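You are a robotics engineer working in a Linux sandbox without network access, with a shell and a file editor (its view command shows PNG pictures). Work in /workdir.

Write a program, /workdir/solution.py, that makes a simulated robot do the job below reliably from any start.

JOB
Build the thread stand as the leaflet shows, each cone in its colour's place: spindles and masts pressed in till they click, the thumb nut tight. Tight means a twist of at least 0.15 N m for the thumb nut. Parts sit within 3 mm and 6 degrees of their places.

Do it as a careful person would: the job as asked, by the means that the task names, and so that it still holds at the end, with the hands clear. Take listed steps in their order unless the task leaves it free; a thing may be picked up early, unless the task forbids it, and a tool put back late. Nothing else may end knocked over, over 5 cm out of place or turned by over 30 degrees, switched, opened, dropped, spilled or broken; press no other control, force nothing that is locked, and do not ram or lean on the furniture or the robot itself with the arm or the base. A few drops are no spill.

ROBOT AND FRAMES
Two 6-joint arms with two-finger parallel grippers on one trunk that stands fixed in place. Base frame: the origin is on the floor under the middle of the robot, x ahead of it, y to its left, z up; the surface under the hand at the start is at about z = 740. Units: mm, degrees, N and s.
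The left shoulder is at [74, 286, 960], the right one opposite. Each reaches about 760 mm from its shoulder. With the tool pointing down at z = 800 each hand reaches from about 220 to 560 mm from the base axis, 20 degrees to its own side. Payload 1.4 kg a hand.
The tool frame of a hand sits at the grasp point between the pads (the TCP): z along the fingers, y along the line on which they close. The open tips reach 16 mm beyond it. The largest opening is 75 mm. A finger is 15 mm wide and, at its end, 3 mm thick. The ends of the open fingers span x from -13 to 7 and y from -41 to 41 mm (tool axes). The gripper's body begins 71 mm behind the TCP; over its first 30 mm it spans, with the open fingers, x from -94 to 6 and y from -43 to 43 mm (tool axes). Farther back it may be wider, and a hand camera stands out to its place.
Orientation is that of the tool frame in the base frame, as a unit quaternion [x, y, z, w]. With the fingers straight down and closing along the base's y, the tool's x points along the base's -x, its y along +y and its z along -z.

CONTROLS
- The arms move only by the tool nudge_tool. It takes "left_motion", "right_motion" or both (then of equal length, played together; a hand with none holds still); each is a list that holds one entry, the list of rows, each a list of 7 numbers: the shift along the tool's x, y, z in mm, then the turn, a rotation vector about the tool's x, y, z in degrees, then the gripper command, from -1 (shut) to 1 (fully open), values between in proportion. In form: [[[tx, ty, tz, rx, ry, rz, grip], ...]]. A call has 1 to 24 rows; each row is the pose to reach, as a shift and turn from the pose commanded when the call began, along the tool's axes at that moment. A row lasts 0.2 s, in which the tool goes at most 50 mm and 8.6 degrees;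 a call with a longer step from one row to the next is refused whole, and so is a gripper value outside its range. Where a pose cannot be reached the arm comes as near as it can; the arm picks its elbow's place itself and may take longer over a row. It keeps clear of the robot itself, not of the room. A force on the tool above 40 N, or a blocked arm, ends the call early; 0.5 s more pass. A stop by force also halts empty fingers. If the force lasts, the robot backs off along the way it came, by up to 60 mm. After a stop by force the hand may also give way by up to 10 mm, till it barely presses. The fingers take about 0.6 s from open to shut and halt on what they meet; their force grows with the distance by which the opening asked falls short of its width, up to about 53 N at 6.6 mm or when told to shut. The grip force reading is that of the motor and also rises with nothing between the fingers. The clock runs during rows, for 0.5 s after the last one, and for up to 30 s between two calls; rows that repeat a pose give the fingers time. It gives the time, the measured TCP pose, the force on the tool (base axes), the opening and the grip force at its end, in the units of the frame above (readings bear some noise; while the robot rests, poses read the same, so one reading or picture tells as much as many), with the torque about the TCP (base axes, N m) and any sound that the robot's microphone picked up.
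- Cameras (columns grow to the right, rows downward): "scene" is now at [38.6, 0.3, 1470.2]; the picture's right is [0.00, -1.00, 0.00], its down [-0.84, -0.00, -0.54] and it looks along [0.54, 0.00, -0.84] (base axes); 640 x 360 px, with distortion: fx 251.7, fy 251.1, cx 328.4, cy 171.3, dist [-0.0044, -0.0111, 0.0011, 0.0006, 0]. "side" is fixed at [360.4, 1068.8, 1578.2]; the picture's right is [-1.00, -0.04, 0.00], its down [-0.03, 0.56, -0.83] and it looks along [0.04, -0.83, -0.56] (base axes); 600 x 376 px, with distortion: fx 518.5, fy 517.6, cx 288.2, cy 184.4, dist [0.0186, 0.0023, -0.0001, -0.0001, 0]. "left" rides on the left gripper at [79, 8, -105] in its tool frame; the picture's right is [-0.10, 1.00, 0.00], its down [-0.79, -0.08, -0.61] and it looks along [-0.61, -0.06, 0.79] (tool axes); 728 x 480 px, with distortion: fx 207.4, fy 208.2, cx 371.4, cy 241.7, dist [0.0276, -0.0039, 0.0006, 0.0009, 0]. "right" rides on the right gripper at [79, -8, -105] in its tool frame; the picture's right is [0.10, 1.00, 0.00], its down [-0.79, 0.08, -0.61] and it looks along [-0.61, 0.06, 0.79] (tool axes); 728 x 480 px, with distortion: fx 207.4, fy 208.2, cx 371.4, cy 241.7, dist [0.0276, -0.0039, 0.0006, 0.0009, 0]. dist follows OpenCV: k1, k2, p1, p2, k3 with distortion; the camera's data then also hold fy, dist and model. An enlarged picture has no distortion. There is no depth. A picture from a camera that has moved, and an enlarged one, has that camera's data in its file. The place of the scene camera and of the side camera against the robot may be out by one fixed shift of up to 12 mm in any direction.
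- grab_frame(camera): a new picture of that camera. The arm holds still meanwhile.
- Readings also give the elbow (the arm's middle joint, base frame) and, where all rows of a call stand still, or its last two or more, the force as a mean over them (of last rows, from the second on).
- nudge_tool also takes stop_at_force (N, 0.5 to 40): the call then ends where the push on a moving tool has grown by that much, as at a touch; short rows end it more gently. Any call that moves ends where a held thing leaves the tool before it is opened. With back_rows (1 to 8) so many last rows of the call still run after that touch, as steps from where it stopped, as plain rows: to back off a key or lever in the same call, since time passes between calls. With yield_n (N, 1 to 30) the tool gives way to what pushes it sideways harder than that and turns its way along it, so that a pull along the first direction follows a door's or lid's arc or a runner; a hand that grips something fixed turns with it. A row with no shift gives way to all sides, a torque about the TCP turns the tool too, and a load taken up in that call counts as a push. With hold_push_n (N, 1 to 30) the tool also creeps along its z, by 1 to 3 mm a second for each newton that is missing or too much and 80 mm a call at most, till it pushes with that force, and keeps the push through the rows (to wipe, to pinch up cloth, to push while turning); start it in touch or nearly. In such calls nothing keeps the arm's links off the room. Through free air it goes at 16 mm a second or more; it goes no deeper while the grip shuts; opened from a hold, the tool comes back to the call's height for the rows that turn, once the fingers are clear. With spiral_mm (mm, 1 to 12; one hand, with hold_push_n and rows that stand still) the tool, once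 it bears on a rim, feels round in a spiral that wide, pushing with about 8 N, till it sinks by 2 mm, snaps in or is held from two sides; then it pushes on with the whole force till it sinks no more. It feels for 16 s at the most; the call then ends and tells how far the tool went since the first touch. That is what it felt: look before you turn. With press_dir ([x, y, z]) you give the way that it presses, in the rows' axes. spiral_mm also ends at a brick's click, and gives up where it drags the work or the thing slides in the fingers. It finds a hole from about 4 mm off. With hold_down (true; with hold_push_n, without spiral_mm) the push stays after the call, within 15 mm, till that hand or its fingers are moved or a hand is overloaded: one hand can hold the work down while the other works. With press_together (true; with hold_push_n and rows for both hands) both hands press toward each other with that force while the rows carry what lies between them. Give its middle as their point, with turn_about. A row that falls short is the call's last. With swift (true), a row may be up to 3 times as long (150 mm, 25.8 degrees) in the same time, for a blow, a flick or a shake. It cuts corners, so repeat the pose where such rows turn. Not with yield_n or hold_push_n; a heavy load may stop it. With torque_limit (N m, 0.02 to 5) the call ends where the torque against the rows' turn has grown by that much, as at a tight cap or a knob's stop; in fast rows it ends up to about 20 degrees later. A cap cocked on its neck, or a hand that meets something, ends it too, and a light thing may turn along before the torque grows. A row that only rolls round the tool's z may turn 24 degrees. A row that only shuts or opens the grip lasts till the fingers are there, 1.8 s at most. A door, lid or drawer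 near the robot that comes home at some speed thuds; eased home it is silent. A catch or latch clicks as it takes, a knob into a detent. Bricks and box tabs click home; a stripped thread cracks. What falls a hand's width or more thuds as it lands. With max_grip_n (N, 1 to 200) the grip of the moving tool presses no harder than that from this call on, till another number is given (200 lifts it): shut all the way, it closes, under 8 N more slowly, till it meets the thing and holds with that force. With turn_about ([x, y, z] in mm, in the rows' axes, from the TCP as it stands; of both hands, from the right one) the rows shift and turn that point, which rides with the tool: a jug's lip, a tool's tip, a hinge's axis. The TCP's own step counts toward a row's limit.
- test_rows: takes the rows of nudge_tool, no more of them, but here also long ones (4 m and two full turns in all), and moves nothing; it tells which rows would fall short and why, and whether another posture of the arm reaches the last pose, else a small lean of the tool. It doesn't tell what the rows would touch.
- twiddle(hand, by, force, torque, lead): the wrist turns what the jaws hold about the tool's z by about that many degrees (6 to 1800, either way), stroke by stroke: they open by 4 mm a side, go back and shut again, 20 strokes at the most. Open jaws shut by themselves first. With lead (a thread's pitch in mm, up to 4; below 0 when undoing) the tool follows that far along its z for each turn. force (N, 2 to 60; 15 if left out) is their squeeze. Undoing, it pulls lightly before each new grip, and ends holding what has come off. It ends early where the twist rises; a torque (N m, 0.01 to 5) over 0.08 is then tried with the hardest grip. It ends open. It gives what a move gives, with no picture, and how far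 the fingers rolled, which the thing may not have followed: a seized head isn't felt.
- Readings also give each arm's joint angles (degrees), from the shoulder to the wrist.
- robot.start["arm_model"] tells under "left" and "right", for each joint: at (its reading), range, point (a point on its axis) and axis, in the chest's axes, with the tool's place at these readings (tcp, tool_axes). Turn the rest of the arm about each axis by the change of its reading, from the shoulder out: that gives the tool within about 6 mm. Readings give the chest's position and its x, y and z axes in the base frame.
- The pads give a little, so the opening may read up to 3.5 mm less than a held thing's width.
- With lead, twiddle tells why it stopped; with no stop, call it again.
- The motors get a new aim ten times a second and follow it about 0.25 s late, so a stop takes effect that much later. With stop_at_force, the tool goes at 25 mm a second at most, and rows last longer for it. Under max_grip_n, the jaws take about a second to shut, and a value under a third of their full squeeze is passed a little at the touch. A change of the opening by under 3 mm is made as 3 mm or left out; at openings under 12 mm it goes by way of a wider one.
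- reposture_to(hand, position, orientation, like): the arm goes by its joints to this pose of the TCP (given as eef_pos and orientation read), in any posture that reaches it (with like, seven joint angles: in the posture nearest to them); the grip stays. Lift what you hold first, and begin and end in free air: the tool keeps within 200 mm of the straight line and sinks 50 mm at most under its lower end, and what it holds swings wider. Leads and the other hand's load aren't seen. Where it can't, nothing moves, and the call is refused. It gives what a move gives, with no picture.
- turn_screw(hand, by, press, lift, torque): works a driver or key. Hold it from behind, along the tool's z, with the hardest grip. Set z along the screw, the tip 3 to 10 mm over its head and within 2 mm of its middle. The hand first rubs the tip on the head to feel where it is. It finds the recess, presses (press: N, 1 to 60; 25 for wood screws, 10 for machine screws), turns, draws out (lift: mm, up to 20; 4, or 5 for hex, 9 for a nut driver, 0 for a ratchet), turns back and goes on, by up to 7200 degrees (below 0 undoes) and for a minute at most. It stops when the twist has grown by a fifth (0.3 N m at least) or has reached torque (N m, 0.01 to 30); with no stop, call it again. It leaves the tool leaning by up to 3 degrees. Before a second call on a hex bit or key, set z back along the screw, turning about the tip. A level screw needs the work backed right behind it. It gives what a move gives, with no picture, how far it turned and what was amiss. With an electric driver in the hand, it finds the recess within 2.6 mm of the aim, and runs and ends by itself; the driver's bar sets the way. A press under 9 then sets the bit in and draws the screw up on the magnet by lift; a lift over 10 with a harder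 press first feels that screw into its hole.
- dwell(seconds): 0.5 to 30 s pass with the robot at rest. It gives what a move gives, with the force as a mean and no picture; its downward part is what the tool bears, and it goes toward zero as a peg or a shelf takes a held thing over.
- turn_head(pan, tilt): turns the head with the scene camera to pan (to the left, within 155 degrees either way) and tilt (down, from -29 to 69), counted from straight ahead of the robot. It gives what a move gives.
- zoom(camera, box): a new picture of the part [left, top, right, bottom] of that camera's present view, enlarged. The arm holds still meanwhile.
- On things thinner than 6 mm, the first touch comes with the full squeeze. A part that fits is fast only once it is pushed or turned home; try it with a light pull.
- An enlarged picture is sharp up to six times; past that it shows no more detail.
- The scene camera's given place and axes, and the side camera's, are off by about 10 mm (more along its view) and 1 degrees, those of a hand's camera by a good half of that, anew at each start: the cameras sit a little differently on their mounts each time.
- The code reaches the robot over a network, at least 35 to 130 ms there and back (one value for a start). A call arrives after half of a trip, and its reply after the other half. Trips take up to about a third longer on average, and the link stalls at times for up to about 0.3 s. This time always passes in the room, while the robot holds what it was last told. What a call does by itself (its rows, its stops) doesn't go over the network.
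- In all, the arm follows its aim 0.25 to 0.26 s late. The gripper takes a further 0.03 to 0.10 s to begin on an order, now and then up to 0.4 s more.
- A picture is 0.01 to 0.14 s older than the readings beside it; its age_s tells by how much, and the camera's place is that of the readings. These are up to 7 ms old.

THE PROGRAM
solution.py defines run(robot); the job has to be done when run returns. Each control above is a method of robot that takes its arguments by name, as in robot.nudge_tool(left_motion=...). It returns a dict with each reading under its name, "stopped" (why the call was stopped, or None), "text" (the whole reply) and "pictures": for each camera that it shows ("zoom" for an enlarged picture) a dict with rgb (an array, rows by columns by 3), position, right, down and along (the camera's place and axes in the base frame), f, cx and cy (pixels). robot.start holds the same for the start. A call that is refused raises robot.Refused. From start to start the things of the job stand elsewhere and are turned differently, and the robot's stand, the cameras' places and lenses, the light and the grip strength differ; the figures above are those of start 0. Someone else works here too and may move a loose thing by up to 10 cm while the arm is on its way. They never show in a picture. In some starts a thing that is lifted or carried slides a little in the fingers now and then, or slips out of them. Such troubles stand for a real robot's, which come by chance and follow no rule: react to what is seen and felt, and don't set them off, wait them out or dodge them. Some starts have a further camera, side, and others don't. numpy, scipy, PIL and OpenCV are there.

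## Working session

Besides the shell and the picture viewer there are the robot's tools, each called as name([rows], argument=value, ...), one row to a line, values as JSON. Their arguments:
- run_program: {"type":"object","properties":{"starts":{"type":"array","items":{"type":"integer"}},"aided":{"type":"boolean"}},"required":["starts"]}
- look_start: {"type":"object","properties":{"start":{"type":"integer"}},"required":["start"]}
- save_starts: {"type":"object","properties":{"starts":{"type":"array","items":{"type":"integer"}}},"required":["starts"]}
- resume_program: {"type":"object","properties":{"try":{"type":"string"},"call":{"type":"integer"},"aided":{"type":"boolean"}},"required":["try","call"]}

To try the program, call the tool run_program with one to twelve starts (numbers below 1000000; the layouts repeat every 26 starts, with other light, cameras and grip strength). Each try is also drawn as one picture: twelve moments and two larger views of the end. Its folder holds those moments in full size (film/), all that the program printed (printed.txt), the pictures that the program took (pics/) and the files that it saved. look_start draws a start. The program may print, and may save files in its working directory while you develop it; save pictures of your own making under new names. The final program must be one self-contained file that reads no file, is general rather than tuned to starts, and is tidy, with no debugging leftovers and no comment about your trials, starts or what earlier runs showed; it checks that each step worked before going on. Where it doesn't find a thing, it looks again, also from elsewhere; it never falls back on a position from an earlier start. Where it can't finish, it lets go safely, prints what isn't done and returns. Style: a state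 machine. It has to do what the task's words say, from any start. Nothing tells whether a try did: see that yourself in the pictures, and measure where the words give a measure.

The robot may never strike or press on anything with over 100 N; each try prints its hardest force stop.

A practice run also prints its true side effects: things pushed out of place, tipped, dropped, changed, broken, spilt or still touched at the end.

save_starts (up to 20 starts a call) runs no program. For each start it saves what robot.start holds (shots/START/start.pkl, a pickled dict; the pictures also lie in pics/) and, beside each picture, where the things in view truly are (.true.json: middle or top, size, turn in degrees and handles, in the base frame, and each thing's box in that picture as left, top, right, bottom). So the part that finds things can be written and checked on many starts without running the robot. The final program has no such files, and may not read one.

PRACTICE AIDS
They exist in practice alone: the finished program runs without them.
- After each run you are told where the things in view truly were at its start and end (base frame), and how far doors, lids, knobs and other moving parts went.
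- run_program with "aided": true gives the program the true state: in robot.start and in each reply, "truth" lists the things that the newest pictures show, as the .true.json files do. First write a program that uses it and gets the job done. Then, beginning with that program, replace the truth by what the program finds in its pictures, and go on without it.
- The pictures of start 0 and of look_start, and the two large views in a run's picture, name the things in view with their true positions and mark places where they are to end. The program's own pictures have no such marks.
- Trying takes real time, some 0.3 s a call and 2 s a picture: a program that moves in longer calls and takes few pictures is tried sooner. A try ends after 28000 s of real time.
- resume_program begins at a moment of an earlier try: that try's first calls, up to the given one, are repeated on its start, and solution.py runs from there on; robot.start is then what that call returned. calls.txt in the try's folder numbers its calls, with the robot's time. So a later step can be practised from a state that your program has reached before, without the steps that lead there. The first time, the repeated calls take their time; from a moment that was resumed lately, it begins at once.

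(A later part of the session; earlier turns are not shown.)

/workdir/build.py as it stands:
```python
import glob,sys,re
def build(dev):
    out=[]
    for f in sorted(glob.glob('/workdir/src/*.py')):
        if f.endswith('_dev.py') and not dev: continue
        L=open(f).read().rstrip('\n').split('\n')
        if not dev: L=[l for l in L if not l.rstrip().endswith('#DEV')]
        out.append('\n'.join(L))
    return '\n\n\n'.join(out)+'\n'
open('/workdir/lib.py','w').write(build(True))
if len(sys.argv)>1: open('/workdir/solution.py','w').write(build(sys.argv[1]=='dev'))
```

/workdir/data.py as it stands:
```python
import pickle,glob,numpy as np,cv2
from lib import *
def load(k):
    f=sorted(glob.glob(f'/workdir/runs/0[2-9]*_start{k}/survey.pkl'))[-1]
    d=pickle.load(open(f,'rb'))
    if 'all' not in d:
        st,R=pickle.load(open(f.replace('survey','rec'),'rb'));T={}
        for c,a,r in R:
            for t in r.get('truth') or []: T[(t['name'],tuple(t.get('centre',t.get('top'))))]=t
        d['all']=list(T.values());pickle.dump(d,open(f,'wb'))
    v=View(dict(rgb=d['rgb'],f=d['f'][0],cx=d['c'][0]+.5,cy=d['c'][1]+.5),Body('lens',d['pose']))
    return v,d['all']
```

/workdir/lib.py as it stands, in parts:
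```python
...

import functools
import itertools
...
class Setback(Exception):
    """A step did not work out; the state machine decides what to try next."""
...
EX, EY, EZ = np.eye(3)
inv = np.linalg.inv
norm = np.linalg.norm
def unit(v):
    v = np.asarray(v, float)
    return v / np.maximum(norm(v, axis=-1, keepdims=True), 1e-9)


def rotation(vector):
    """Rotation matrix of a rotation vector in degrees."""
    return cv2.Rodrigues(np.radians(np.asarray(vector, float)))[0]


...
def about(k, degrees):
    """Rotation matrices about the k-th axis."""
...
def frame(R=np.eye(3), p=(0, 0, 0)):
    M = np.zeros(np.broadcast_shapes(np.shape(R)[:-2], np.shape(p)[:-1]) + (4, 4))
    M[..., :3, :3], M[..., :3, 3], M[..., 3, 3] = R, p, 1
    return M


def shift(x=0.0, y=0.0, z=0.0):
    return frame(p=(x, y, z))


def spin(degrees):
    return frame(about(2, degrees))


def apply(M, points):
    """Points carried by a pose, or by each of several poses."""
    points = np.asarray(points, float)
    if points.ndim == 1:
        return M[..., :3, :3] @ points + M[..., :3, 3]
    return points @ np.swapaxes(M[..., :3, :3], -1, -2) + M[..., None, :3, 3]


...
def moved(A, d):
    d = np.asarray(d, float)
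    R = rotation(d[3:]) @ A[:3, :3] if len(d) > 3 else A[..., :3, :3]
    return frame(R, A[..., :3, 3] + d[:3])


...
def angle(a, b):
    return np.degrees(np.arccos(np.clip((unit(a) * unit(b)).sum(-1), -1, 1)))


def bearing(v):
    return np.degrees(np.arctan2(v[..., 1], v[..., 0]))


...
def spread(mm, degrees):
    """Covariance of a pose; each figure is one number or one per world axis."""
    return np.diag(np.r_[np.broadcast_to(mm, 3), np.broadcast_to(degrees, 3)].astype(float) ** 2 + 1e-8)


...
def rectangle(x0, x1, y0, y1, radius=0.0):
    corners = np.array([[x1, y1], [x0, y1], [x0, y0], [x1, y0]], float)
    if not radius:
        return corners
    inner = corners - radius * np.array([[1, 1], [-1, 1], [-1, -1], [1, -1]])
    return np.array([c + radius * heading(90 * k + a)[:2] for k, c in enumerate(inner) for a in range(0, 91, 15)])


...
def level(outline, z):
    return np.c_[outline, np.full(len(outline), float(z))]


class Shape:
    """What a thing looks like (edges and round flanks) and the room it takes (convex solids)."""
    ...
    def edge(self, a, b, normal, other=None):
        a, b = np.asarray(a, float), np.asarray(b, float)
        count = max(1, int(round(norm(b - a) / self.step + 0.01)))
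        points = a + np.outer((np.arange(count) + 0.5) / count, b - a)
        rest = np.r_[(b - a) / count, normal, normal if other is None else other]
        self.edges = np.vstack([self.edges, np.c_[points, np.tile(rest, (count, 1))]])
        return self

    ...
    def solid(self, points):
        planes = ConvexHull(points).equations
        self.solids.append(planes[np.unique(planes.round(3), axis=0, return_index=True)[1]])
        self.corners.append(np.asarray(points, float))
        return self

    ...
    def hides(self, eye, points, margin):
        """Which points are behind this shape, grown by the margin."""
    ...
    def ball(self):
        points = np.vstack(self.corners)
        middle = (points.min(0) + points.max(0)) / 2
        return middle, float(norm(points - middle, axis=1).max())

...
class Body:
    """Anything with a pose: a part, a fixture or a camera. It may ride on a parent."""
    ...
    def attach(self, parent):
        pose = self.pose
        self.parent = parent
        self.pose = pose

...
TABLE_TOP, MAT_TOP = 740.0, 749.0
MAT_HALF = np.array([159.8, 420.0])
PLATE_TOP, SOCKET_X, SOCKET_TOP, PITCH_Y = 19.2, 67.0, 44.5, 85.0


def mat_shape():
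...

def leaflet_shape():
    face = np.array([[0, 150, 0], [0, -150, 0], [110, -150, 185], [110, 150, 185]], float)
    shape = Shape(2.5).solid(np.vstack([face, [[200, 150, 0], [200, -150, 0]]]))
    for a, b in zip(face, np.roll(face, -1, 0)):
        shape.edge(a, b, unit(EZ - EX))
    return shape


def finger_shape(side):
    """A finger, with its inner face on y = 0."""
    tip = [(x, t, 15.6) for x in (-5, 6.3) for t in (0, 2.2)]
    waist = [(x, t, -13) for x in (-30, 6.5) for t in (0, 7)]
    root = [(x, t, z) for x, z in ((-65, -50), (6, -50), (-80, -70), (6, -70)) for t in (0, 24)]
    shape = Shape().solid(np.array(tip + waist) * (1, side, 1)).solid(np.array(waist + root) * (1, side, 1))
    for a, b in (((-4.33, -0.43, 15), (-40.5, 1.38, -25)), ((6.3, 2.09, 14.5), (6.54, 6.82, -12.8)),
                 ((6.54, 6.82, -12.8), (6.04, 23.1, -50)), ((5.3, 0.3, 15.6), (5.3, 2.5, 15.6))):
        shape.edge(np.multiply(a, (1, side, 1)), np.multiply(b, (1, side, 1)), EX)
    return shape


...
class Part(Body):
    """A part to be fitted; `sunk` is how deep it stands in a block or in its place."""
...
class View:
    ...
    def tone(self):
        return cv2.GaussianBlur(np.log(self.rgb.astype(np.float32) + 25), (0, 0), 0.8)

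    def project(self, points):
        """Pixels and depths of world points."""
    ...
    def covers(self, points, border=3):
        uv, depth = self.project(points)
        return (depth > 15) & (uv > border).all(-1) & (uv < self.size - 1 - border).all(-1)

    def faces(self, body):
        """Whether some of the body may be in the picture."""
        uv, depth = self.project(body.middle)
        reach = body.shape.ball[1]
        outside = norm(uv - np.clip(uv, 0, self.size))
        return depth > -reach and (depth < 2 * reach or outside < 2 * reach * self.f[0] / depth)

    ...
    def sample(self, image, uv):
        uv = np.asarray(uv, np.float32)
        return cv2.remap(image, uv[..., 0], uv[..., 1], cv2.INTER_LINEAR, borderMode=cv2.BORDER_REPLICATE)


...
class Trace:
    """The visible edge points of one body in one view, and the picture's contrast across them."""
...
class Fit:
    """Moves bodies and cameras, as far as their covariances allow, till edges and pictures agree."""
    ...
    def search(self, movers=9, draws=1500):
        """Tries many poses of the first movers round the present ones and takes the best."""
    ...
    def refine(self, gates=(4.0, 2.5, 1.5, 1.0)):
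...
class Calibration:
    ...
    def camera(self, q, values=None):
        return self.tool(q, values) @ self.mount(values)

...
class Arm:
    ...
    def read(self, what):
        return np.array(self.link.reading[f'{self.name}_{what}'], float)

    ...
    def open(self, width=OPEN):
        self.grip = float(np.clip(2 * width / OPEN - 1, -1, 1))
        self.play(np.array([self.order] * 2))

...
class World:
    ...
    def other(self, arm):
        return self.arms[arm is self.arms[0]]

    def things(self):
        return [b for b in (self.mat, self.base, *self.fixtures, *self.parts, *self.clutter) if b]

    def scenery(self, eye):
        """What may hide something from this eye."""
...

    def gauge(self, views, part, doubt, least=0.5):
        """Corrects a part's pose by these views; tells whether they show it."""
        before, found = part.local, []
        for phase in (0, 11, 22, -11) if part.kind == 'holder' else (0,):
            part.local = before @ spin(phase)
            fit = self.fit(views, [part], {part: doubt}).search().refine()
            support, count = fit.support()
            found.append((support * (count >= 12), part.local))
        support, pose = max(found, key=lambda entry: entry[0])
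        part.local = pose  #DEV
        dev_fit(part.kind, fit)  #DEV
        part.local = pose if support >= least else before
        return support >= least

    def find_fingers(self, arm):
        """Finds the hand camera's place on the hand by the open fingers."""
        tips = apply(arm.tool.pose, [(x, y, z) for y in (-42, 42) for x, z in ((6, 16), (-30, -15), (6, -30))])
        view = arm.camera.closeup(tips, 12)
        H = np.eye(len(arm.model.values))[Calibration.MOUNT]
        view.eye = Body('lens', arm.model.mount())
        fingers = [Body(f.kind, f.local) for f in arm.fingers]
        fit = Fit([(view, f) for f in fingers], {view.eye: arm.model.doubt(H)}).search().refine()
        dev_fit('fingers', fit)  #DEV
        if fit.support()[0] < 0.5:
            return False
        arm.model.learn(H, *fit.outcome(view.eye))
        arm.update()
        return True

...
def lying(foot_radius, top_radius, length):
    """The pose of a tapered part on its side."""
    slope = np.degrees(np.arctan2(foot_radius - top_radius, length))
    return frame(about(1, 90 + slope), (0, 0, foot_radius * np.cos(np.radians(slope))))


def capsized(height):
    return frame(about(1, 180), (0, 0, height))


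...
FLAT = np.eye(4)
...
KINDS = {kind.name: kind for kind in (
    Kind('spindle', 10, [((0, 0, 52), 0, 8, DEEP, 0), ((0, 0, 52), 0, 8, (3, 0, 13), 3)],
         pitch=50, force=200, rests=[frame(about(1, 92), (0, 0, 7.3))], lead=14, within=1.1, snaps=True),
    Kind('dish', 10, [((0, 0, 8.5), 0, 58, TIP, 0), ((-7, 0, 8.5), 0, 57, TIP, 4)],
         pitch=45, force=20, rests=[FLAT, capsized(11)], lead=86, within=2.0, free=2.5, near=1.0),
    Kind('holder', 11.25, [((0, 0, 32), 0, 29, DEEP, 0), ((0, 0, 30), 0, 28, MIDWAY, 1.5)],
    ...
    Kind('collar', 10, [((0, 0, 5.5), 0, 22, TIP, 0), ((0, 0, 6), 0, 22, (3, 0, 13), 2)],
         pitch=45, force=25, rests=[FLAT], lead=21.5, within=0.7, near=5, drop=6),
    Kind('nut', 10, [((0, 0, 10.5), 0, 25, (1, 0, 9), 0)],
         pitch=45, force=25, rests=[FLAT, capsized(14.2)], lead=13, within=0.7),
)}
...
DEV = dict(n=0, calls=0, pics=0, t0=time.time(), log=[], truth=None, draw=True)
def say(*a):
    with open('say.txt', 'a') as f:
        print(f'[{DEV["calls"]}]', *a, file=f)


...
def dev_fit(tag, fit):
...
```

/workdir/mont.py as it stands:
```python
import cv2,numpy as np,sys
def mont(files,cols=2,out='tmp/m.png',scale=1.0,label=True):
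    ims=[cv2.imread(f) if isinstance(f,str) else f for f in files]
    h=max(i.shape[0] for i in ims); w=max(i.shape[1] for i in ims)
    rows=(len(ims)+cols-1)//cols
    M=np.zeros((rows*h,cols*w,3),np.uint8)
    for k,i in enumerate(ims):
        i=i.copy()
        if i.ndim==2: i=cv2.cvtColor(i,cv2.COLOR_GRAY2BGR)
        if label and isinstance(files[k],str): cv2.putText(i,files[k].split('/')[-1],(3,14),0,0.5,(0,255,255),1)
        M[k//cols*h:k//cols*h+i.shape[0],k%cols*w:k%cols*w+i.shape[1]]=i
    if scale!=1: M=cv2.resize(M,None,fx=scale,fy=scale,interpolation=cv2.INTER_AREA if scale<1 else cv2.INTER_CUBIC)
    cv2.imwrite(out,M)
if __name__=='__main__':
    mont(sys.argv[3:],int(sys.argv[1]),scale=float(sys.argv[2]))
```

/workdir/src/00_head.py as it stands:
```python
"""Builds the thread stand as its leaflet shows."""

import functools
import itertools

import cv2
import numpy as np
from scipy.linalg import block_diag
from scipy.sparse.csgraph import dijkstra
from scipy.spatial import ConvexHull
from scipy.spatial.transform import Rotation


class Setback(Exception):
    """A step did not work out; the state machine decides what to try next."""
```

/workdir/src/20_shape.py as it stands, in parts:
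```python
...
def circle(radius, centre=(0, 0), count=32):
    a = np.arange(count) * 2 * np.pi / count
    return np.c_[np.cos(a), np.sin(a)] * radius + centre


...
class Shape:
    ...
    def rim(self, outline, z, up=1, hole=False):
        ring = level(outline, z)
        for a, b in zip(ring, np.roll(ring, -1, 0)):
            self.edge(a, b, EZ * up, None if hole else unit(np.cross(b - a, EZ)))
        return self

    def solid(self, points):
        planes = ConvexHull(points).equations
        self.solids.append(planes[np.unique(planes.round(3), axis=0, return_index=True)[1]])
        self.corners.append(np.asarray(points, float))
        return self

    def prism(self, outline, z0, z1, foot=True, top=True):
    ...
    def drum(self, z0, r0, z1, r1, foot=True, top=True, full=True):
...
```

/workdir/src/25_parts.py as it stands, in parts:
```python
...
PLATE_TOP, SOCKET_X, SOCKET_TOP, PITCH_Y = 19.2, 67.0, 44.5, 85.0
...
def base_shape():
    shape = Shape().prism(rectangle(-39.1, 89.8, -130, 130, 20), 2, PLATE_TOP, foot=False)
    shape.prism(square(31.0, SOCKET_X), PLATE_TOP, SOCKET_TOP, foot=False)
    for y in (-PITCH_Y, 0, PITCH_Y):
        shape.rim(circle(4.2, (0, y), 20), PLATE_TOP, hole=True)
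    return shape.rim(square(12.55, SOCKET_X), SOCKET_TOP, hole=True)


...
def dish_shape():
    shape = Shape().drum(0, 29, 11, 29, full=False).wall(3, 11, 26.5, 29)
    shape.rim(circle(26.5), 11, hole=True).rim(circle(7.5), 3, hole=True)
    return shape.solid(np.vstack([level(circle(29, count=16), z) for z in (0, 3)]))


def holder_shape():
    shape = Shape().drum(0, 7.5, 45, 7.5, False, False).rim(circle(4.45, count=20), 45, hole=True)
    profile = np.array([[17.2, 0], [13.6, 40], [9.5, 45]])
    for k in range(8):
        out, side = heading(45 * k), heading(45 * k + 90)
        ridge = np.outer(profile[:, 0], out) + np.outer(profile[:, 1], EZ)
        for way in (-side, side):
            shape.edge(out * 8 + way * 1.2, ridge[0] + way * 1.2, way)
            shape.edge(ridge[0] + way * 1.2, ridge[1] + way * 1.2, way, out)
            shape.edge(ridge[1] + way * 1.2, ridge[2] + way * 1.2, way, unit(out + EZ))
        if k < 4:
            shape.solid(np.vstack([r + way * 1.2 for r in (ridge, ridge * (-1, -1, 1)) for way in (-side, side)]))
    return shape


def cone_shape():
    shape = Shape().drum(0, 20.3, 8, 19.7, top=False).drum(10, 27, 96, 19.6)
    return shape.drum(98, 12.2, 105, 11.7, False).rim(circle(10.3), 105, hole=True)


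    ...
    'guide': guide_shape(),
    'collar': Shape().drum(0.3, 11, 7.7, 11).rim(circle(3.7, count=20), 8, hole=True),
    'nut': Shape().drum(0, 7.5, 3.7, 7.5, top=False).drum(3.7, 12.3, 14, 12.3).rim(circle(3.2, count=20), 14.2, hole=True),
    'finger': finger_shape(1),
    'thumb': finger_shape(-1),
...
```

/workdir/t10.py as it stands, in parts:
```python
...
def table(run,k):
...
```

```bash
cd /workdir && python3 - <<'E'
import re
p='src/25_parts.py'
s=open(p).read()
old=s[s.index("def leaflet_shape"):s.index("def finger_shape")]
new='''def leaflet_shape():
    face = apply(LEAFLET_FACE, level(rectangle(0, 297, -210, 210), 0))
    shape = Shape(4.0).solid(np.vstack([face, face * (1, 1, 0)]))
    for a, b in zip(face, np.roll(face, -1, 0)):
        shape.edge(a, b, LEAFLET_FACE[:3, 2])
    return shape


'''
s=s.replace(old,new).replace("PITCH_Y = 19.2, 67.0, 44.5, 85.0\n","PITCH_Y = 19.2, 67.0, 44.5, 85.0\nLEAFLET_FACE = frame(about(1, -60), (0, 0, 1.5))\n")
open(p,'w').write(s)

p='src/50_world.py'
s=open(p).read()
old=s[s.index("    def gauge("):s.index("    def find_fingers")]
new='''    def gauge(self, views, part, doubt, least=0.5):
        """Corrects a part's pose by these views; tells how well they show it, or zero if not well enough."""
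        before, found = part.local, []
        for phase in (0, 11, 22, -11) if part.kind == 'holder' else (0,):
            part.local = before @ spin(phase)
            fit = self.fit(views, [part], {part: doubt}).search().refine()
            support, count = fit.support()
            found.append((support * (count >= 12), part.local))
        support, pose = max(found, key=lambda entry: entry[0])
        part.local = pose  #DEV
        dev_fit(part.kind, fit)  #DEV
        part.local = pose if support >= least else before
        return support if support >= least else 0.0

    def off_mat(self, points):
        """How far points lie beyond the mat's nearest edge, and the way out over that edge."""
        local = apply(inv(self.mat.pose), points)[..., :2]
        beyond = np.abs(local) - MAT_HALF
        outward = np.sign(local) * (beyond == beyond.max(-1, keepdims=True))
        return beyond.max(-1), outward @ self.mat.pose[:3, :2].T

    def grounded(self, shape, pose):
        """The pose, raised or lowered till the shape rests on the mat or the table."""
        points = apply(pose, shape.beads)
        floor = np.where(self.off_mat(points)[0] < -1, MAT_TOP, TABLE_TOP)
        return moved(pose, EZ * (floor - points[:, 2]).max())

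'''
s=s.replace(old,new)
open(p,'w').write(s)

p='src/55_plan.py'
s=open(p).read()
s=s.replace("""         pitch=45, force=25, rests=[FLAT], lead=21.5""","""         pitch=45, force=25, rests=[FLAT, lying(11, 11, 8)], lead=21.5""")
s=s.replace("rests=[FLAT, capsized(14.2)], lead=13","rests=[FLAT, lying(12.3, 12.3, 14), capsized(14.2)], lead=13")
open(p,'w').write(s)
E
cat > src/57_survey.py <<'E'
# ---------------------------------------------------------------- searching pictures for things

# A colour is a line in (red less green, blue less green, lightness), counted from the mat's tone, and its width.
COLOURS = {
    'green': ((-0.25, -0.3, -0.4), (-0.58, -0.46, -0.4), (0.12, 0.12, 0.8)),
    'navy': ((0.08, 0.17, -0.3), (0.0, 0.48, -0.3), (0.08, 0.08, 0.8)),
    'pink': ((0.3, 0.18, 0.2), (0.9, 0.46, -0.1), (0.11, 0.09, 0.8)),
    'yellow': ((0.1, -0.42, 0.2), (0.28, -0.95, -0.2), (0.1, 0.1, 0.8)),
    'brass': ((0.22, -0.55, -0.8), (0.34, -0.95, -0.3), (0.11, 0.13, 0.8)),
    'glare': ((0.07, -0.1, 0.5), (0.12, -0.6, 0.3), (0.06, 0.06, 0.12)),
    'red': ((0.75, -0.1, -0.4), (1.15, -0.2, -0.4), (0.14, 0.12, 0.8)),
    'wood': ((0.15, -0.22, 0.3), (0.25, -0.33, -0.3), (0.05, 0.06, 0.4)),
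    'white': ((0.12, -0.11, -0.35), (0.1, -0.08, 0.5), (0.04, 0.05, 0.2)),
    'grey': ((0.09, -0.05, -0.7), (0.11, -0.08, 0.3), (0.035, 0.045, 0.3)),
    'black': ((0.08, -0.04, -1.2), (0.12, -0.09, -0.6), (0.05, 0.06, 0.2)),
}
PAINT = {'base': ['black'], 'leaflet': ['white'], 'spindle block': ['wood'], 'mast block': ['wood'],
         'spindle': ['grey'], 'dish': ['green'], 'holder': ['white'], 'navy cone': ['navy'], 'pink cone': ['pink'],
         'yellow cone': ['yellow'], 'black mast': ['black'], 'silver mast': ['grey'], 'guide': ['red'],
         'collar': ['grey', 'black'], 'nut': ['brass', 'glare']}
BLOCKS = {'spindle': ('spindle block', 3.8), 'black mast': ('mast block', 3.0), 'silver mast': ('mast block', 3.0)}
CELL = 2.0
PLAN = np.dstack(np.meshgrid(np.arange(270, 1300, CELL), np.arange(-760, 860, CELL), [MAT_TOP], indexing='ij'))
WORKPLACE = (PLAN[..., 0] < 920) & (np.abs(PLAN[..., 1]) < 740)
EYE_DOUBT = spread(14, 1.5)


def blurred(image, mm):
    return cv2.GaussianBlur(np.float32(image), (0, 0), mm / CELL)


def likeness(tint, colour):
    """From 0 to 1: how near each tint is to the colour."""
    a, b, width = np.float32(COLOURS[colour])
    way, off = (b - a) / width, (tint - a) / width
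    off -= np.clip(off @ way / (way @ way), 0, 1)[..., None] * way
    return np.exp(-0.5 * (off ** 2).sum(-1))


def find_mat(view):
    """Finds the pale blue mat, and by its outline the true pose of the camera."""
    blue = view.tone[..., 2] - view.tone[..., 0]
    mask = cv2.morphologyEx(np.uint8(blue > np.percentile(blue, 93) - 0.2), cv2.MORPH_OPEN, np.ones((9, 9)))
    plan = view.sample(np.float32(mask), view.project(PLAN[::4, ::4])[0]) * view.covers(PLAN[::4, ::4])
    offsets = np.dstack(np.meshgrid(*[np.arange(-60, 61) * 4 * CELL] * 2, indexing='ij'))
    found = []
    for turn in range(-30, 31, 2):
        beyond = (np.abs(offsets @ about(2, turn)[:2, :2]) - MAT_HALF).max(2)
        match = cv2.filter2D(plan, -1, np.float32(2 * (beyond < 0) - (beyond < 30)), borderType=cv2.BORDER_CONSTANT)
        found.append((match.max(), shift(*PLAN[::4, ::4].reshape(-1, 3)[match.argmax()]) @ spin(turn)))
    mat = Body('mat', max(found, key=lambda entry: entry[0])[1])
    sketch = copy.copy(view)
    sketch.tone = cv2.GaussianBlur(np.float32(np.dstack([mask] * 3)), (0, 0), 0.8)
    fit = Fit([(sketch, mat)], {view.eye: EYE_DOUBT, mat: spread((15, 15, 0), (0, 0, 1.5))})
    fit.search().refine((12, 8, 5, 3, 2)).pairs = [(view, mat)]
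    if fit.refine((2, 1.5, 1)).support()[0] < 0.55:
        raise Setback('the mat was not found')
    return mat


class Scan:
    """A view laid out on the table's plan, where things are sought by colour and proven by their edges."""

    def __init__(self, world, view):
        self.world, self.view = world, view
        self.tone = view.sample(view.tone, view.project(PLAN)[0])
        self.seen = view.covers(PLAN)
        self.on_mat = world.off_mat(PLAN)[0]
        bare = self.open_ground() & (self.on_mat < -8)
        if bare.sum() < 300:
            raise Setback('too little of the mat is in view')
        mixing = np.float32([[1, 0, 1 / 3], [-1, -1, 1 / 3], [0, 1, 1 / 3]])
        self.tint = (self.tone - np.median(self.tone[bare], axis=0)) @ mixing

    def cast(self, points):
        """The cells (column, row) of the plan before which these points appear."""
        eye = self.view.eye.at
        ground = eye + (points - eye) * (eye[2] - MAT_TOP) / np.maximum(eye[2] - points[..., 2:], 20)
        return ((ground - PLAN[0, 0]) / CELL)[..., 1::-1]

    def draw(self, canvas, shape, pose, corner=(0, 0)):
        for corners in shape.corners:
            cells = np.clip(self.cast(apply(pose, corners)) - corner, -3000, 3000)
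            cv2.fillConvexPoly(canvas, cv2.convexHull(np.int32(cells * 16)), 1, shift=4)
        return canvas

    def open_ground(self, but=()):
        """The cells that are in view and that nothing known hides."""
        known = np.zeros(self.seen.shape, np.uint8)
        for body in self.world.scenery(self.view.eye):
            if body.kind not in ('mat', 'clutter') and body not in but and self.view.faces(body):
                self.draw(known, body.shape, body.pose)
        return self.seen & (cv2.dilate(known, np.ones((3, 3))) == 0)

    def evidence(self, name, but=()):
        """For each cell: 1 if it has this thing's colour, -1 if not, 0 if it cannot be seen."""
        return (2 * np.max([likeness(self.tint, colour) for colour in PAINT[name]], axis=0) - 1) * self.open_ground(but)

    def spots(self, evidence, size, count):
        """The middles of the patches of about this size that have the colour, the clearest first."""
        colour = np.maximum(evidence, 0)
        score = (blurred(colour, size / 2) - 0.8 * blurred(colour, min(size * 1.5, 120))) * WORKPLACE
        peaks = (score == cv2.dilate(score, np.ones((int(size / CELL) * 2 + 1,) * 2))) & (score > 0.06)
        return PLAN[peaks][np.argsort(-score[peaks])][:count]

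    def placed(self, shape, R, spot):
        """The pose, turned by R and resting on the ground, in which the shape's middle appears before the spot."""
        ray = spot - self.view.eye.at
        height = (MAT_TOP + TABLE_TOP) / 2 + R[2] @ shape.ball[0] - (shape.beads @ R[2]).min()
        for _ in range(2):
            middle = spot + ray * (height - spot[2]) / ray[2]
            pose = self.world.grounded(shape, frame(R, middle - R @ shape.ball[0]))
            height = apply(pose, shape.ball[0])[2]
        return moved(pose, (spot + ray * (height - spot[2]) / ray[2] - middle) * (1, 1, 0))

    def match(self, evidence, shape, pose, play):
        """How well the shape's silhouette fits the evidence at best within so many millimetres, and the shift to there."""
        cells = self.cast(apply(pose, np.vstack(shape.corners)))
        low, high, play = np.int32(cells.min(0)) - 4, np.int32(cells.max(0)) + 6, int(play / CELL)
        if (high - low).max() > 600:
            return -1.0, np.zeros(3)
        inner = self.draw(np.zeros((high - low)[::-1], np.uint8), shape, pose, low)
        band = cv2.dilate(inner, np.ones((7, 7))) - inner
        kernel = np.float32(inner / max(inner.sum(), 1) - 0.5 * band / max(band.sum(), 1))
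        around = cv2.warpAffine(evidence, np.c_[np.eye(2), play - low], tuple(int(n) for n in high - low + 2 * play))
        _, best, _, cell = cv2.minMaxLoc(cv2.matchTemplate(around, kernel, cv2.TM_CCORR))
        return best / 1.5, np.array([cell[1] - play, cell[0] - play, 0]) * CELL

    def guesses(self, evidence, shape, turns, spot):
        """Poses near the spot, in each of the orientations, with their fit to the evidence; the best first."""
        found = []
        for R in turns:
            fit, way = self.match(evidence, shape, self.placed(shape, R, spot), 0.7 * shape.ball[1])
            found.append((fit, self.placed(shape, R, spot + way)))
        return sorted(found, key=lambda entry: -entry[0])

    def turns(self, part, spot):
        """The orientations in which the part may rest at the spot; at the mat's edge it may lean."""
        kind, radius = KINDS[part.kind], part.shape.ball[1]
        turns = [about(2, yaw) @ rest[:3, :3] for rest in kind.rests
                 for yaw in ([0] if kind.round and abs(rest[2, 2]) > 0.9 else range(0, 360, 12))]
        beyond, outward = self.world.off_mat(spot)
        if abs(beyond) < radius + 15:
            lean = np.cross(EZ, outward) * np.degrees(np.arctan2(6.5, radius))
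            turns += [rotation(lean * k) @ R for R in turns if abs(R[2, 2]) > 0.9 for k in (1, 1.8)]
        return turns

    def prove(self, body, evidence, guesses, doubt, tries):
        """Gives the body the best of the guessed poses, made exact by its edges; tells how sure that is."""
        found = [(0.0, body.pose)]
        for fit, body.pose in guesses[:tries]:
            if fit > max(0.15, guesses[0][0] - 0.15):
                support = self.world.gauge([self.view], body, doubt(body), 0.4)
                fit = self.match(evidence, body.shape, body.pose, CELL)[0]
                found.append((support + 0.4 * fit if support and fit > 0.15 else 0.0, body.pose))
        score, body.pose = max(found, key=lambda entry: entry[0])
        return score

    def doubt(self, part):
        """How far a resting part may be from a guess."""
        if abs(self.world.off_mat(part.middle)[0]) > part.shape.ball[1] + 5:
            return spread((2.5, 2.5, 0.3), (0.7, 0.7, 5))
        ray = np.r_[unit(part.middle - self.view.eye.at), 0, 0, 0]
        return spread((2.5, 2.5, 1), (4, 4, 5)) + np.outer(ray, ray) * 4

    def parts(self, name, count):
        """Up to so many loose parts of this name that are not known yet."""
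        evidence, found = self.evidence(name), []
        size = np.sort(np.ptp(Part(name, FLAT).shape.beads, axis=0))[1] * 0.6 + 2
        for spot in self.spots(evidence, min(size, 30), count + 5):
            part = Part(name, FLAT)
            guesses = self.guesses(evidence, part.shape, self.turns(part, spot), spot)
            score = self.prove(part, evidence, guesses, self.doubt, 12 if size < 25 else 5)
            say('spot', name, spot, round(guesses[0][0], 2), round(score, 2), part.at, angle(part.axis, EZ).round())  #DEV
            found.append((score, part))
        chosen = []
        for score, part in sorted(found, key=lambda entry: -entry[0]):
            if score > 0.72 and all(norm(part.middle - other.middle) > size for other in chosen):
                part.score = score  #DEV
                chosen.append(part)
        return chosen[:count]

    def upright(self, kind, size, count, yaws):
        """Things of this kind that stand level, with their scores."""
        evidence, found = self.evidence(kind), []
        for spot in self.spots(evidence, size, count):
            body = Body(kind, FLAT)
            guesses = self.guesses(evidence, body.shape, about(2, yaws), spot)
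            score = self.prove(body, evidence, guesses, lambda _: spread((3, 3, 0), (0, 0, 4)), 6)
            say('spot', kind, spot, round(guesses[0][0], 2), round(score, 2), body.at, bearing(body.pose[:3, 0]).round())  #DEV
            found.append((score, body))
        return sorted(found, key=lambda entry: -entry[0])

    def stocked(self):
        """The blocks, and the spindles and masts that stand in them."""
        found = []
        for kind in ('spindle block', 'mast block'):
            for _, block in self.upright(kind, 16, 7, np.arange(-45, 45, 15)):
                for name in [name for name, (stand, _) in BLOCKS.items() if stand == kind]:
                    part = Part(name, shift(z=BLOCKS[name][1]), KINDS[name].lead)
                    part.parent = stand = Body(kind, block.pose)
                    fit = Fit([(self.view, stand), (self.view, part)], {stand: spread((2, 2, 0), (0, 0, 3))},
                              lambda _: [stand, part]).search().refine()
                    part.attach(None)
                    found.append((min(fit.support(part)[0], fit.support(stand)[0] + 0.1), stand, part))
        chosen = []
        for score, stand, part in sorted(found, key=lambda entry: -entry[0]):
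            if score > 0.5 and all(norm(stand.at - other.at) > 25 for other, _ in chosen):
                say('stocked', part.name, round(score, 2), stand.at, bearing(stand.pose[:3, 0]).round())  #DEV
                chosen.append((stand, part))
        return chosen
E
sed -i 's/^import functools/import copy\nimport functools/' src/00_head.py
python3 build.py
cat > tsurvey.py <<'E'
from data import *
import lib,time,sys,os
DEV['draw']=False
NAMES={'dish':3,'holder':3,'navy cone':1,'pink cone':1,'yellow cone':1,'guide':1,'collar':1,'nut':1}
class L: arms=[]
def survey(k):
    v,T=load(k);w=World(L());t0=time.time()
    w.mat=find_mat(v);sc=Scan(w,v)
    s,w.base=sc.upright('base',70,3,np.arange(0,360,10))[0];out=[f'base {s:.2f}']
    s,lf=sc.upright('leaflet',120,2,np.arange(-40,41,4))[0];out.append(f'leaf {s:.2f}');w.fixtures.append(lf)
    for b,p in sc.stocked(): w.fixtures.append(b);w.parts.append(p)
    out.append(f'stock {len(w.parts)}')
    b=next(t['centre'] for t in T if t['name']=='black mast');G=shift(b[0]+45.4,b[1]+200,749)@inv(w.base.pose)
    for n in ('navy cone','pink cone','yellow cone','holder','dish','guide','collar','nut'):
        ps=sc.parts(n,NAMES[n]);w.parts+=ps
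        if len(ps)<NAMES[n]: out.append('MISSING '+n)
        for p in ps:
            c=apply(G,p.middle);tt=[t for t in T if n.split()[0] in t['name']]
            if tt:
                t=min(tt,key=lambda t:norm(c-t['centre']));e=norm(c-t['centre']);dt=angle(p.axis,EZ)-t['tilt']
                out.append(f'{n[:2]}{p.score:.2f}'+(f'[{(c-t["centre"]).round()} t{dt:.0f}]' if e>4 or abs(dt)>4 else ''))
            else: out.append(f'{n} {p.score:.2f} {c.round()} t{angle(p.axis,EZ):.0f}')
    print(k,' '.join(out),f'{time.time()-t0:.1f}s')
    im=v.rgb[:,:,::-1].copy()
    for b in w.things():
        t=Trace(v,b,w.things(),2)
        for uv,s in zip(t.uv,t.support()):
            u,vv=np.rint(uv).astype(int);im[vv:vv+2,u:u+2]=(0,255,0) if s>.4 else (0,0,255)
    cv2.imwrite(f'tmp/s{k}.png',im)
    return w,v,sc
if __name__=='__main__':
    if os.path.exists('say.txt'): os.remove('say.txt')
    for k in sys.argv[1:]: survey(int(k))
E
python3 tsurvey.py 26 && grep -v fit say.txt
```

```text
26 base 1.22 leaf 0.83 stock 5 na1.13 pi1.04[[-2.  1.  4.] t0] ye1.04 ho1.09 ho1.09 ho1.06 di1.27[[-1.  2.  4.] t157] di1.19[[-1.  2.  3.] t176] di1.12 gu1.15 MISSING collar nut 0.79 [ 379. -198.  763.] t90 6.7s
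[0] spot base [ 524. -152.  749.] 0.83 1.22 [486.34 -93.95 747.  ] 1.0
[0] spot base [516. -34. 749.] 0.82 1.22 [486.34 -93.94 747.  ] 1.0
[0] spot base [ 758. -238.  749.] -0.06 0.0 [0. 0. 0.] 0.0
[0] spot leaflet [798.  40. 749.] 0.43 0.82 [694.75 -71.34 740.  ] -3.0
[0] spot leaflet [ 874. -234.  749.] 0.4 0.83 [694.8  -71.43 740.  ] -3.0
[0] spot spindle block [476. 480. 749.] 0.38 0.69 [472.91 474.78 740.  ] -4.0
[0] spot spindle block [590. 516. 749.] 0.36 0.79 [572.78 509.97 740.  ] 3.0
[0] spot spindle block [ 442. -372.  749.] 0.43 0.57 [ 443.19 -371.    749.  ] 0.0
[0] spot spindle block [ 440. -300.  749.] 0.31 0.0 [0. 0. 0.] 0.0
[0] spot spindle block [ 368. -400.  749.] 0.34 0.93 [ 370.94 -396.37  749.  ] 5.0
[0] spot spindle block [ 366. -288.  749.] 0.36 0.96 [ 368.36 -286.46  749.  ] 1.0
[0] spot spindle block [ 368. -344.  749.] 0.34 0.95 [ 369.6  -341.54  749.  ] 1.0
[0] spot mast block [476. 480. 749.] 0.29 0.64 [474.66 471.64 740.  ] -3.0
[0] spot mast block [590. 516. 749.] 0.29 0.53 [581.25 505.23 740.  ] -14.0
[0] spot mast block [ 442. -372.  749.] 0.34 0.82 [ 445.27 -369.63  749.  ] 4.0
[0] spot mast block [ 440. -300.  749.] 0.23 0.77 [ 443.45 -294.69  749.  ] 2.0
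[0] spot mast block [ 368. -400.  749.] 0.18 0.0 [0. 0. 0.] 0.0
[0] spot mast block [ 366. -288.  749.] 0.18 0.0 [0. 0. 0.] 0.0
[0] spot mast block [ 368. -344.  749.] 0.17 0.0 [0. 0. 0.] 0.0
[0] stocked black mast 0.88 [ 443.57 -294.7   749.  ] 2.0
[0] stocked spindle 0.84 [ 369.76 -341.43  749.  ] 2.0
[0] stocked silver mast 0.84 [ 445.36 -369.75  749.  ] 2.0
[0] stocked spindle 0.83 [ 370.95 -396.43  749.  ] 3.0
[0] stocked spindle 0.81 [ 368.55 -286.29  749.  ] 2.0
[0] spot navy cone [704. 202. 749.] 0.62 1.13 [684.57 197.79 740.73] 2.0
[0] spot navy cone [382. 484. 749.] 0.06 0.0 [0. 0. 0.] 0.0
[0] spot pink cone [460. 388. 749.] 0.54 1.04 [446.47 377.49 741.18] 0.0
[0] spot yellow cone [534. 286. 749.] 0.4 1.04 [497.28 266.71 749.43] 2.0
[0] spot holder [514. 192. 749.] 0.68 1.06 [501.74 187.61 749.01] 0.0
[0] spot holder [704. 322. 749.] 0.58 1.09 [695.46 320.69 740.04] 0.0
[0] spot holder [318.  30. 749.] 0.49 1.09 [307.74  32.09 749.08] 0.0
[0] spot holder [784. 562. 749.] 0.29 0.57 [781.18 551.06 757.09] 95.0
[0] spot holder [914. 644. 749.] 0.25 0.0 [0. 0. 0.] 0.0
[0] spot holder [774. 692. 749.] 0.02 0.0 [0. 0. 0.] 0.0
[0] spot holder [776. 738. 749.] 0.29 0.56 [777.31 723.59 757.05] 95.0
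[0] spot holder [914. 718. 749.] 0.3 0.0 [0. 0. 0.] 0.0
[0] spot dish [556. 112. 749.] 0.82 1.12 [548.48 109.19 748.99] 1.0
[0] spot dish [336. 266. 749.] 0.8 1.19 [333.09 261.74 760.14] 176.0
[0] spot dish [332. 352. 749.] 0.79 1.27 [331.71 348.51 756.93] 167.0
[0] spot dish [580. 544. 749.] 0.3 0.0 [0. 0. 0.] 0.0
[0] spot guide [ 520. -576.  749.] 0.53 1.15 [ 560.95 -494.43  749.07] 0.0
[0] spot guide [ 510. -520.  749.] 0.53 1.15 [ 560.95 -494.43  749.07] 0.0
[0] spot guide [ 560. -504.  749.] 0.55 1.15 [ 560.95 -494.43  749.07] 0.0
[0] spot collar [776. 696. 749.] 0.11 0.0 [0. 0. 0.] 0.0
[0] spot collar [902. 640. 749.] 0.1 0.0 [0. 0. 0.] 0.0
[0] spot collar [626.  20. 749.] -0.17 0.0 [0. 0. 0.] 0.0
[0] spot collar [622. 204. 749.] -0.16 0.0 [0. 0. 0.] 0.0
[0] spot collar [ 634. -360.  749.] -0.17 0.0 [0. 0. 0.] 0.0
[0] spot collar [620. 292. 749.] -0.17 0.0 [0. 0. 0.] 0.0
[0] spot nut [ 370. -196.  749.] 0.68 0.79 [ 373.36 -197.56  761.31] 90.0
```

```bash
cd /workdir && cat > t14.py <<'E'
from tsurvey import *
k=int(sys.argv[1])
v,T=load(k);w=World(L());w.mat=find_mat(v);sc=Scan(w,v)
ims=[]
for n in sys.argv[2:]:
    e=sc.evidence(n.replace('_',' '));im=np.uint8((e[:330][::-1,::-1]+1)*127).copy();cv2.putText(im,n,(5,20),0,.7,255,1);ims.append(im)
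from mont import mont
mont(ims,2)
E
python3 t14.py 26 collar holder mast_block yellow_cone nut spindle
```

```text
(no output)
```

View /workdir/tmp/m.png

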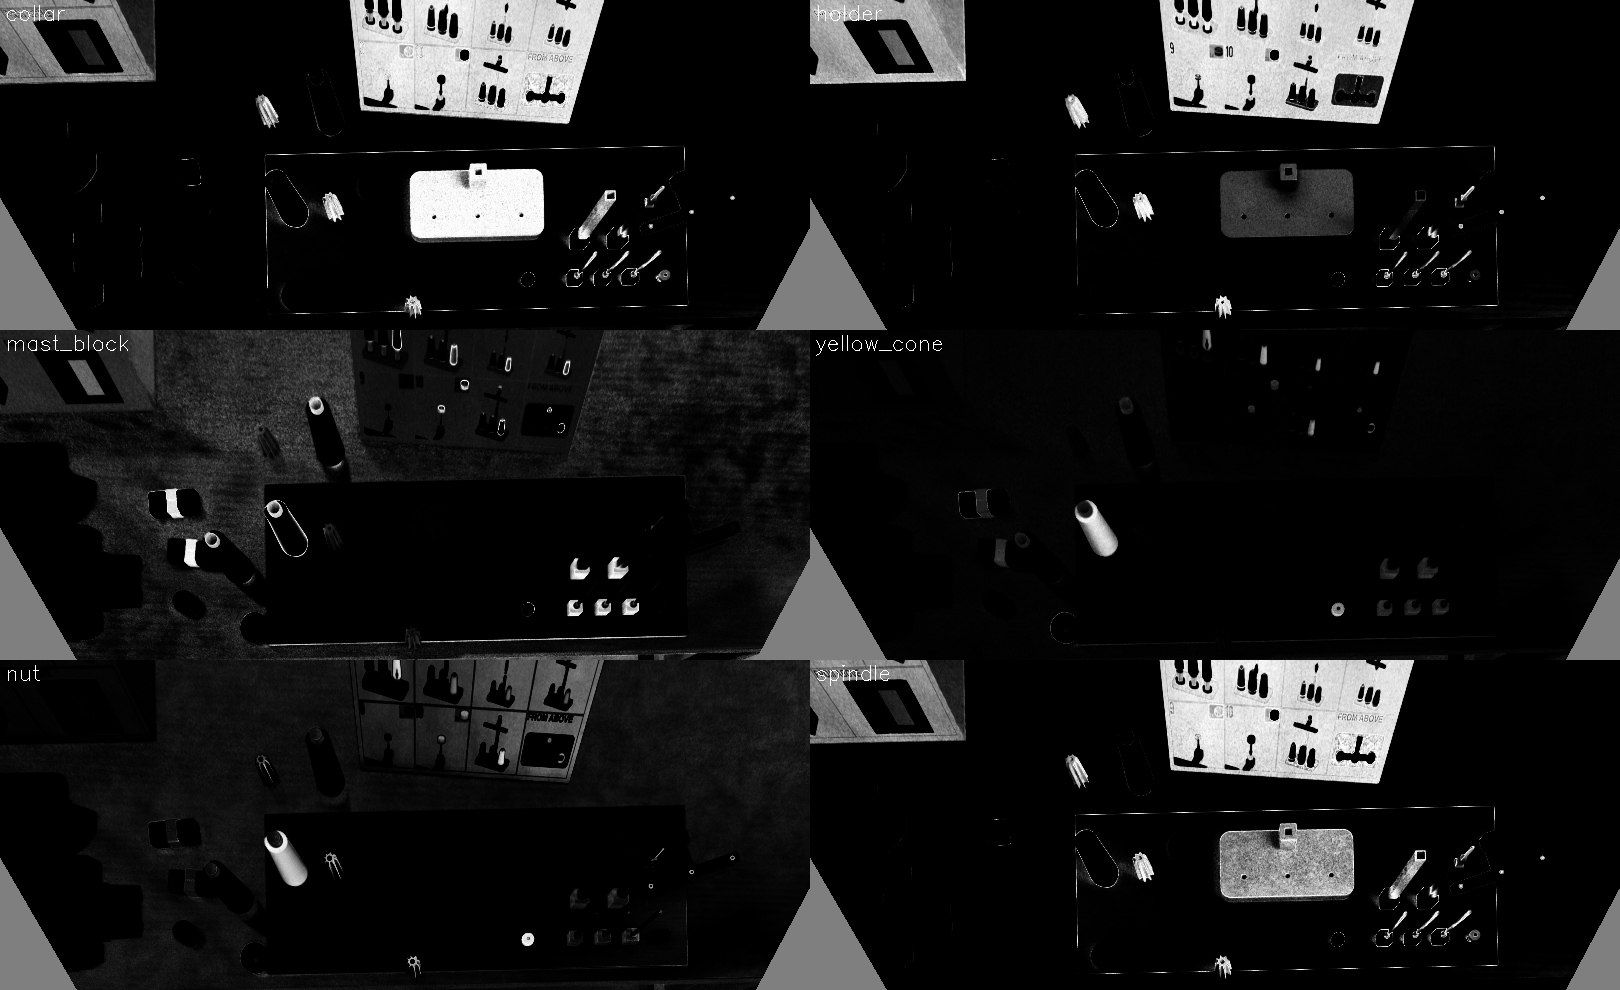

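```bash
cd /workdir && python3 - <<'E'
p='src/25_parts.py'
s=open(p).read()
s=s.replace("shape = Shape().prism(rectangle(-39.1, 89.8, -130, 130, 20), 2, PLATE_TOP, foot=False)","shape = Shape().prism(rectangle(-39.1, 89.8, -130, 130, 20), 0, PLATE_TOP, foot=False)")
s=s.replace("shape.rim(circle(26.5), 11, hole=True).rim(circle(7.5), 3, hole=True)","shape.rim(circle(26.5), 11, hole=True).rim(circle(7.5), 3, hole=True).rim(circle(7.5), 0, -1, True)")
s=s.replace(".rim(circle(4.45, count=20), 45, hole=True)\n",".rim(circle(4.45, count=20), 45, hole=True)\n    shape.rim(circle(4.45, count=20), 0, -1, True)\n")
s=s.replace("shape = Shape().drum(0, 20.3, 8, 19.7, top=False).drum(10, 27, 96, 19.6)","shape = Shape().drum(0, 20.3, 8, 19.7, top=False).drum(10, 27, 96, 19.6).rim(circle(18.6), 0, -1, True)")
s=s.replace("""    'collar': Shape().drum(0.3, 11, 7.7, 11).rim(circle(3.7, count=20), 8, hole=True),
    'nut': Shape().drum(0, 7.5, 3.7, 7.5, top=False).drum(3.7, 12.3, 14, 12.3).rim(circle(3.2, count=20), 14.2, hole=True),
""","""    'collar': Shape().drum(0.3, 11, 7.7, 11).bore(3.7, 0, 8),
    'nut': Shape().drum(0, 7.5, 3.7, 7.5, top=False).drum(3.7, 12.3, 14, 12.3).bore(3.2, 0, 14.2),
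""")
s=s.replace("""    shape = Shape().drum(0, 7.5, 45, 7.5, False, False).rim(circle(4.45, count=20), 45, hole=True)
    shape.rim(circle(4.45, count=20), 0, -1, True)
""","""    shape = Shape().drum(0, 7.5, 45, 7.5, False, False).bore(4.45, 0, 45)
""")
s=s.replace(".rim(circle(7.5), 3, hole=True).rim(circle(7.5), 0, -1, True)",".bore(7.5, 0, 3)")
open(p,'w').write(s)
p='src/20_shape.py'
s=open(p).read()
s=s.replace("""    def solid(self, points):""","""    def bore(self, radius, z0, z1):
        return self.rim(circle(radius, count=20), z0, -1, True).rim(circle(radius, count=20), z1, 1, True)

    def solid(self, points):""")
open(p,'w').write(s)
p='src/57_survey.py'
s=open(p).read()
s=s.replace("return np.exp(-0.5 * (off ** 2).sum(-1))","return np.exp(-((off ** 2).sum(-1) / 3) ** 2)")
s=s.replace("""    'black': (""","""    'slate': ((0.09, -0.02, -0.9), (0.1, -0.02, -0.1), (0.035, 0.04, 0.3)),
    'black': (""").replace("'collar': ['grey', 'black']","'collar': ['slate']")
s=s.replace("        colour = np.maximum(evidence, 0)\n","        colour = np.maximum(evidence, 0) * (np.abs(self.on_mat) > 2.5)\n")
old=s[s.index("    def prove("):s.index("    def doubt(")]
new='''    def prove(self, body, evidence, guesses, doubt, tries):
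        """Gives the body the guessed pose that explains the most edges, made exact by them; tells how sure that is."""
        found = [(0.0, 0.0, body.pose)]
        for fit, body.pose in guesses[:tries]:
            if fit > max(0.15, guesses[0][0] - 0.15) and self.world.gauge([self.view], body, doubt(body), 0.4):
                edges = Trace(self.view, body, self.world.scenery(self.view.eye), 2.0).support(1.0)
                fit = self.match(evidence, body.shape, body.pose, CELL)[0]
                say('   ', body.kind, angle(body.axis, EZ).round(), round(fit, 2), edges.mean().round(2), len(edges), (edges - 0.4).sum().round())  #DEV
                if fit > 0.15 and len(edges):
                    found.append(((edges - 0.4).sum() * (fit + 0.5), edges.mean() + 0.4 * fit, body.pose))
        _, score, body.pose = max(found, key=lambda entry: entry[0])
        return score

'''
s=s.replace(old,new)
open(p,'w').write(s)
E
python3 build.py; python3 tsurvey.py 26 27 28 29 30 31 32 33 34 35 36 37
```

```text
26 base 1.15 leaf 0.84 stock 4 na1.03 pi0.97 ye1.04 ho1.09 ho1.07 ho1.05 di1.10[[-2. -1.  6.] t4] di1.09 di1.07 gu1.17 MISSING collar nut 0.73 [ 380. -199.  761.] t90 6.7s
27 base 1.19 leaf 0.97 stock 4 na1.06 pi1.16[[ 0. -1.  4.] t1] ye1.03 ho1.04[[-1. -2.  5.] t1] ho1.03 ho0.95 di1.09 di1.05 di1.04 gu1.15 co0.84[[ 23. 107.  -1.] t90] nut 0.99 [ 561. -389.  743.] t0 7.1s
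28 base 1.18 leaf 0.67 stock 3 na1.04 pi0.91 ye1.03 ho0.98 ho0.96 ho0.89 di1.02 di0.98 di0.93 gu1.17 co0.97[[ 5. -4. -8.] t0] MISSING nut 7.2s
29 base 1.07 leaf 0.70 stock 3 na0.94 pi1.03[[3. 1. 2.] t2] ye1.01 ho1.07 ho0.83 ho0.76 di1.04 di1.02 di1.00[[ 4.  1. -1.] t-0] gu1.02 co0.73[[30. 90. -1.] t90] nut 0.77 [ 346. -205.  761.] t90 6.8s
30 base 1.16 leaf 1.00 stock 2 na1.02 pi1.02 ye0.84 ho1.08 ho1.01 ho0.99 di1.08 di1.06 di0.99 gu1.17 co1.06[[ 5. -5. -8.] t0] MISSING nut 5.5s
31 base 1.16 leaf 0.92 stock 4 na1.01 pi1.12 ye1.01 ho1.14 ho1.06 ho0.98 di1.13 di1.04 di1.03 gu1.14 co0.74[[ 2. -2. -1.] t90] nut 0.81 [ 318. -431.  753.] t88 7.3s
32 base 1.19 leaf 0.80 stock 3 na0.94 pi1.07 ye0.96 ho1.15 ho1.10 ho1.05 di1.09 di1.04 di1.03 gu1.11 co0.73[[ 1. -2. -1.] t90] nut 0.97 [ 312. -121.  752.] t91 6.7s
33 base 1.20 leaf 0.59 stock 4 na0.83 pi0.91 ye0.86 ho0.93 ho0.90 ho0.73 di1.15 di0.95 di0.93 gu1.15 MISSING collar nut 0.74 [ 390. -268.  762.] t88 5.5s
34 base 1.24 leaf 0.90 stock 5 na1.10 pi1.16[[-1. -0.  5.] t2] ye1.10 ho1.10 ho1.01 ho1.00 di1.11 di1.09 di1.09 gu1.11 co0.75[[ 2. -1. -1.] t90] MISSING nut 7.1s
35 base 1.19 leaf 0.95 stock 5 na1.04 pi1.14[[-1.  0.  4.] t1] ye0.86 ho1.09 ho1.03 ho1.02 di1.20 di1.15 di1.13 gu1.14 MISSING collar MISSING nut 6.5s
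36 base 1.19 leaf 0.00 stock 2 na1.04 pi0.87 ye0.84 MISSING holder ho1.03 ho0.86 di1.03 di0.98 di0.97 gu1.13 MISSING collar MISSING nut 7.4s
37 base 1.07 leaf 0.94 stock 3 na0.91 pi1.06[[4. 1. 1.] t2] ye1.00[[4. 1. 1.] t2] ho1.09 ho1.07 ho1.02 di1.04 di1.01 di0.99 gu1.10 co0.82[[ 38. 151.  -1.] t90] nut 0.78 [ 385. -122.  754.] t88 7.1s
```

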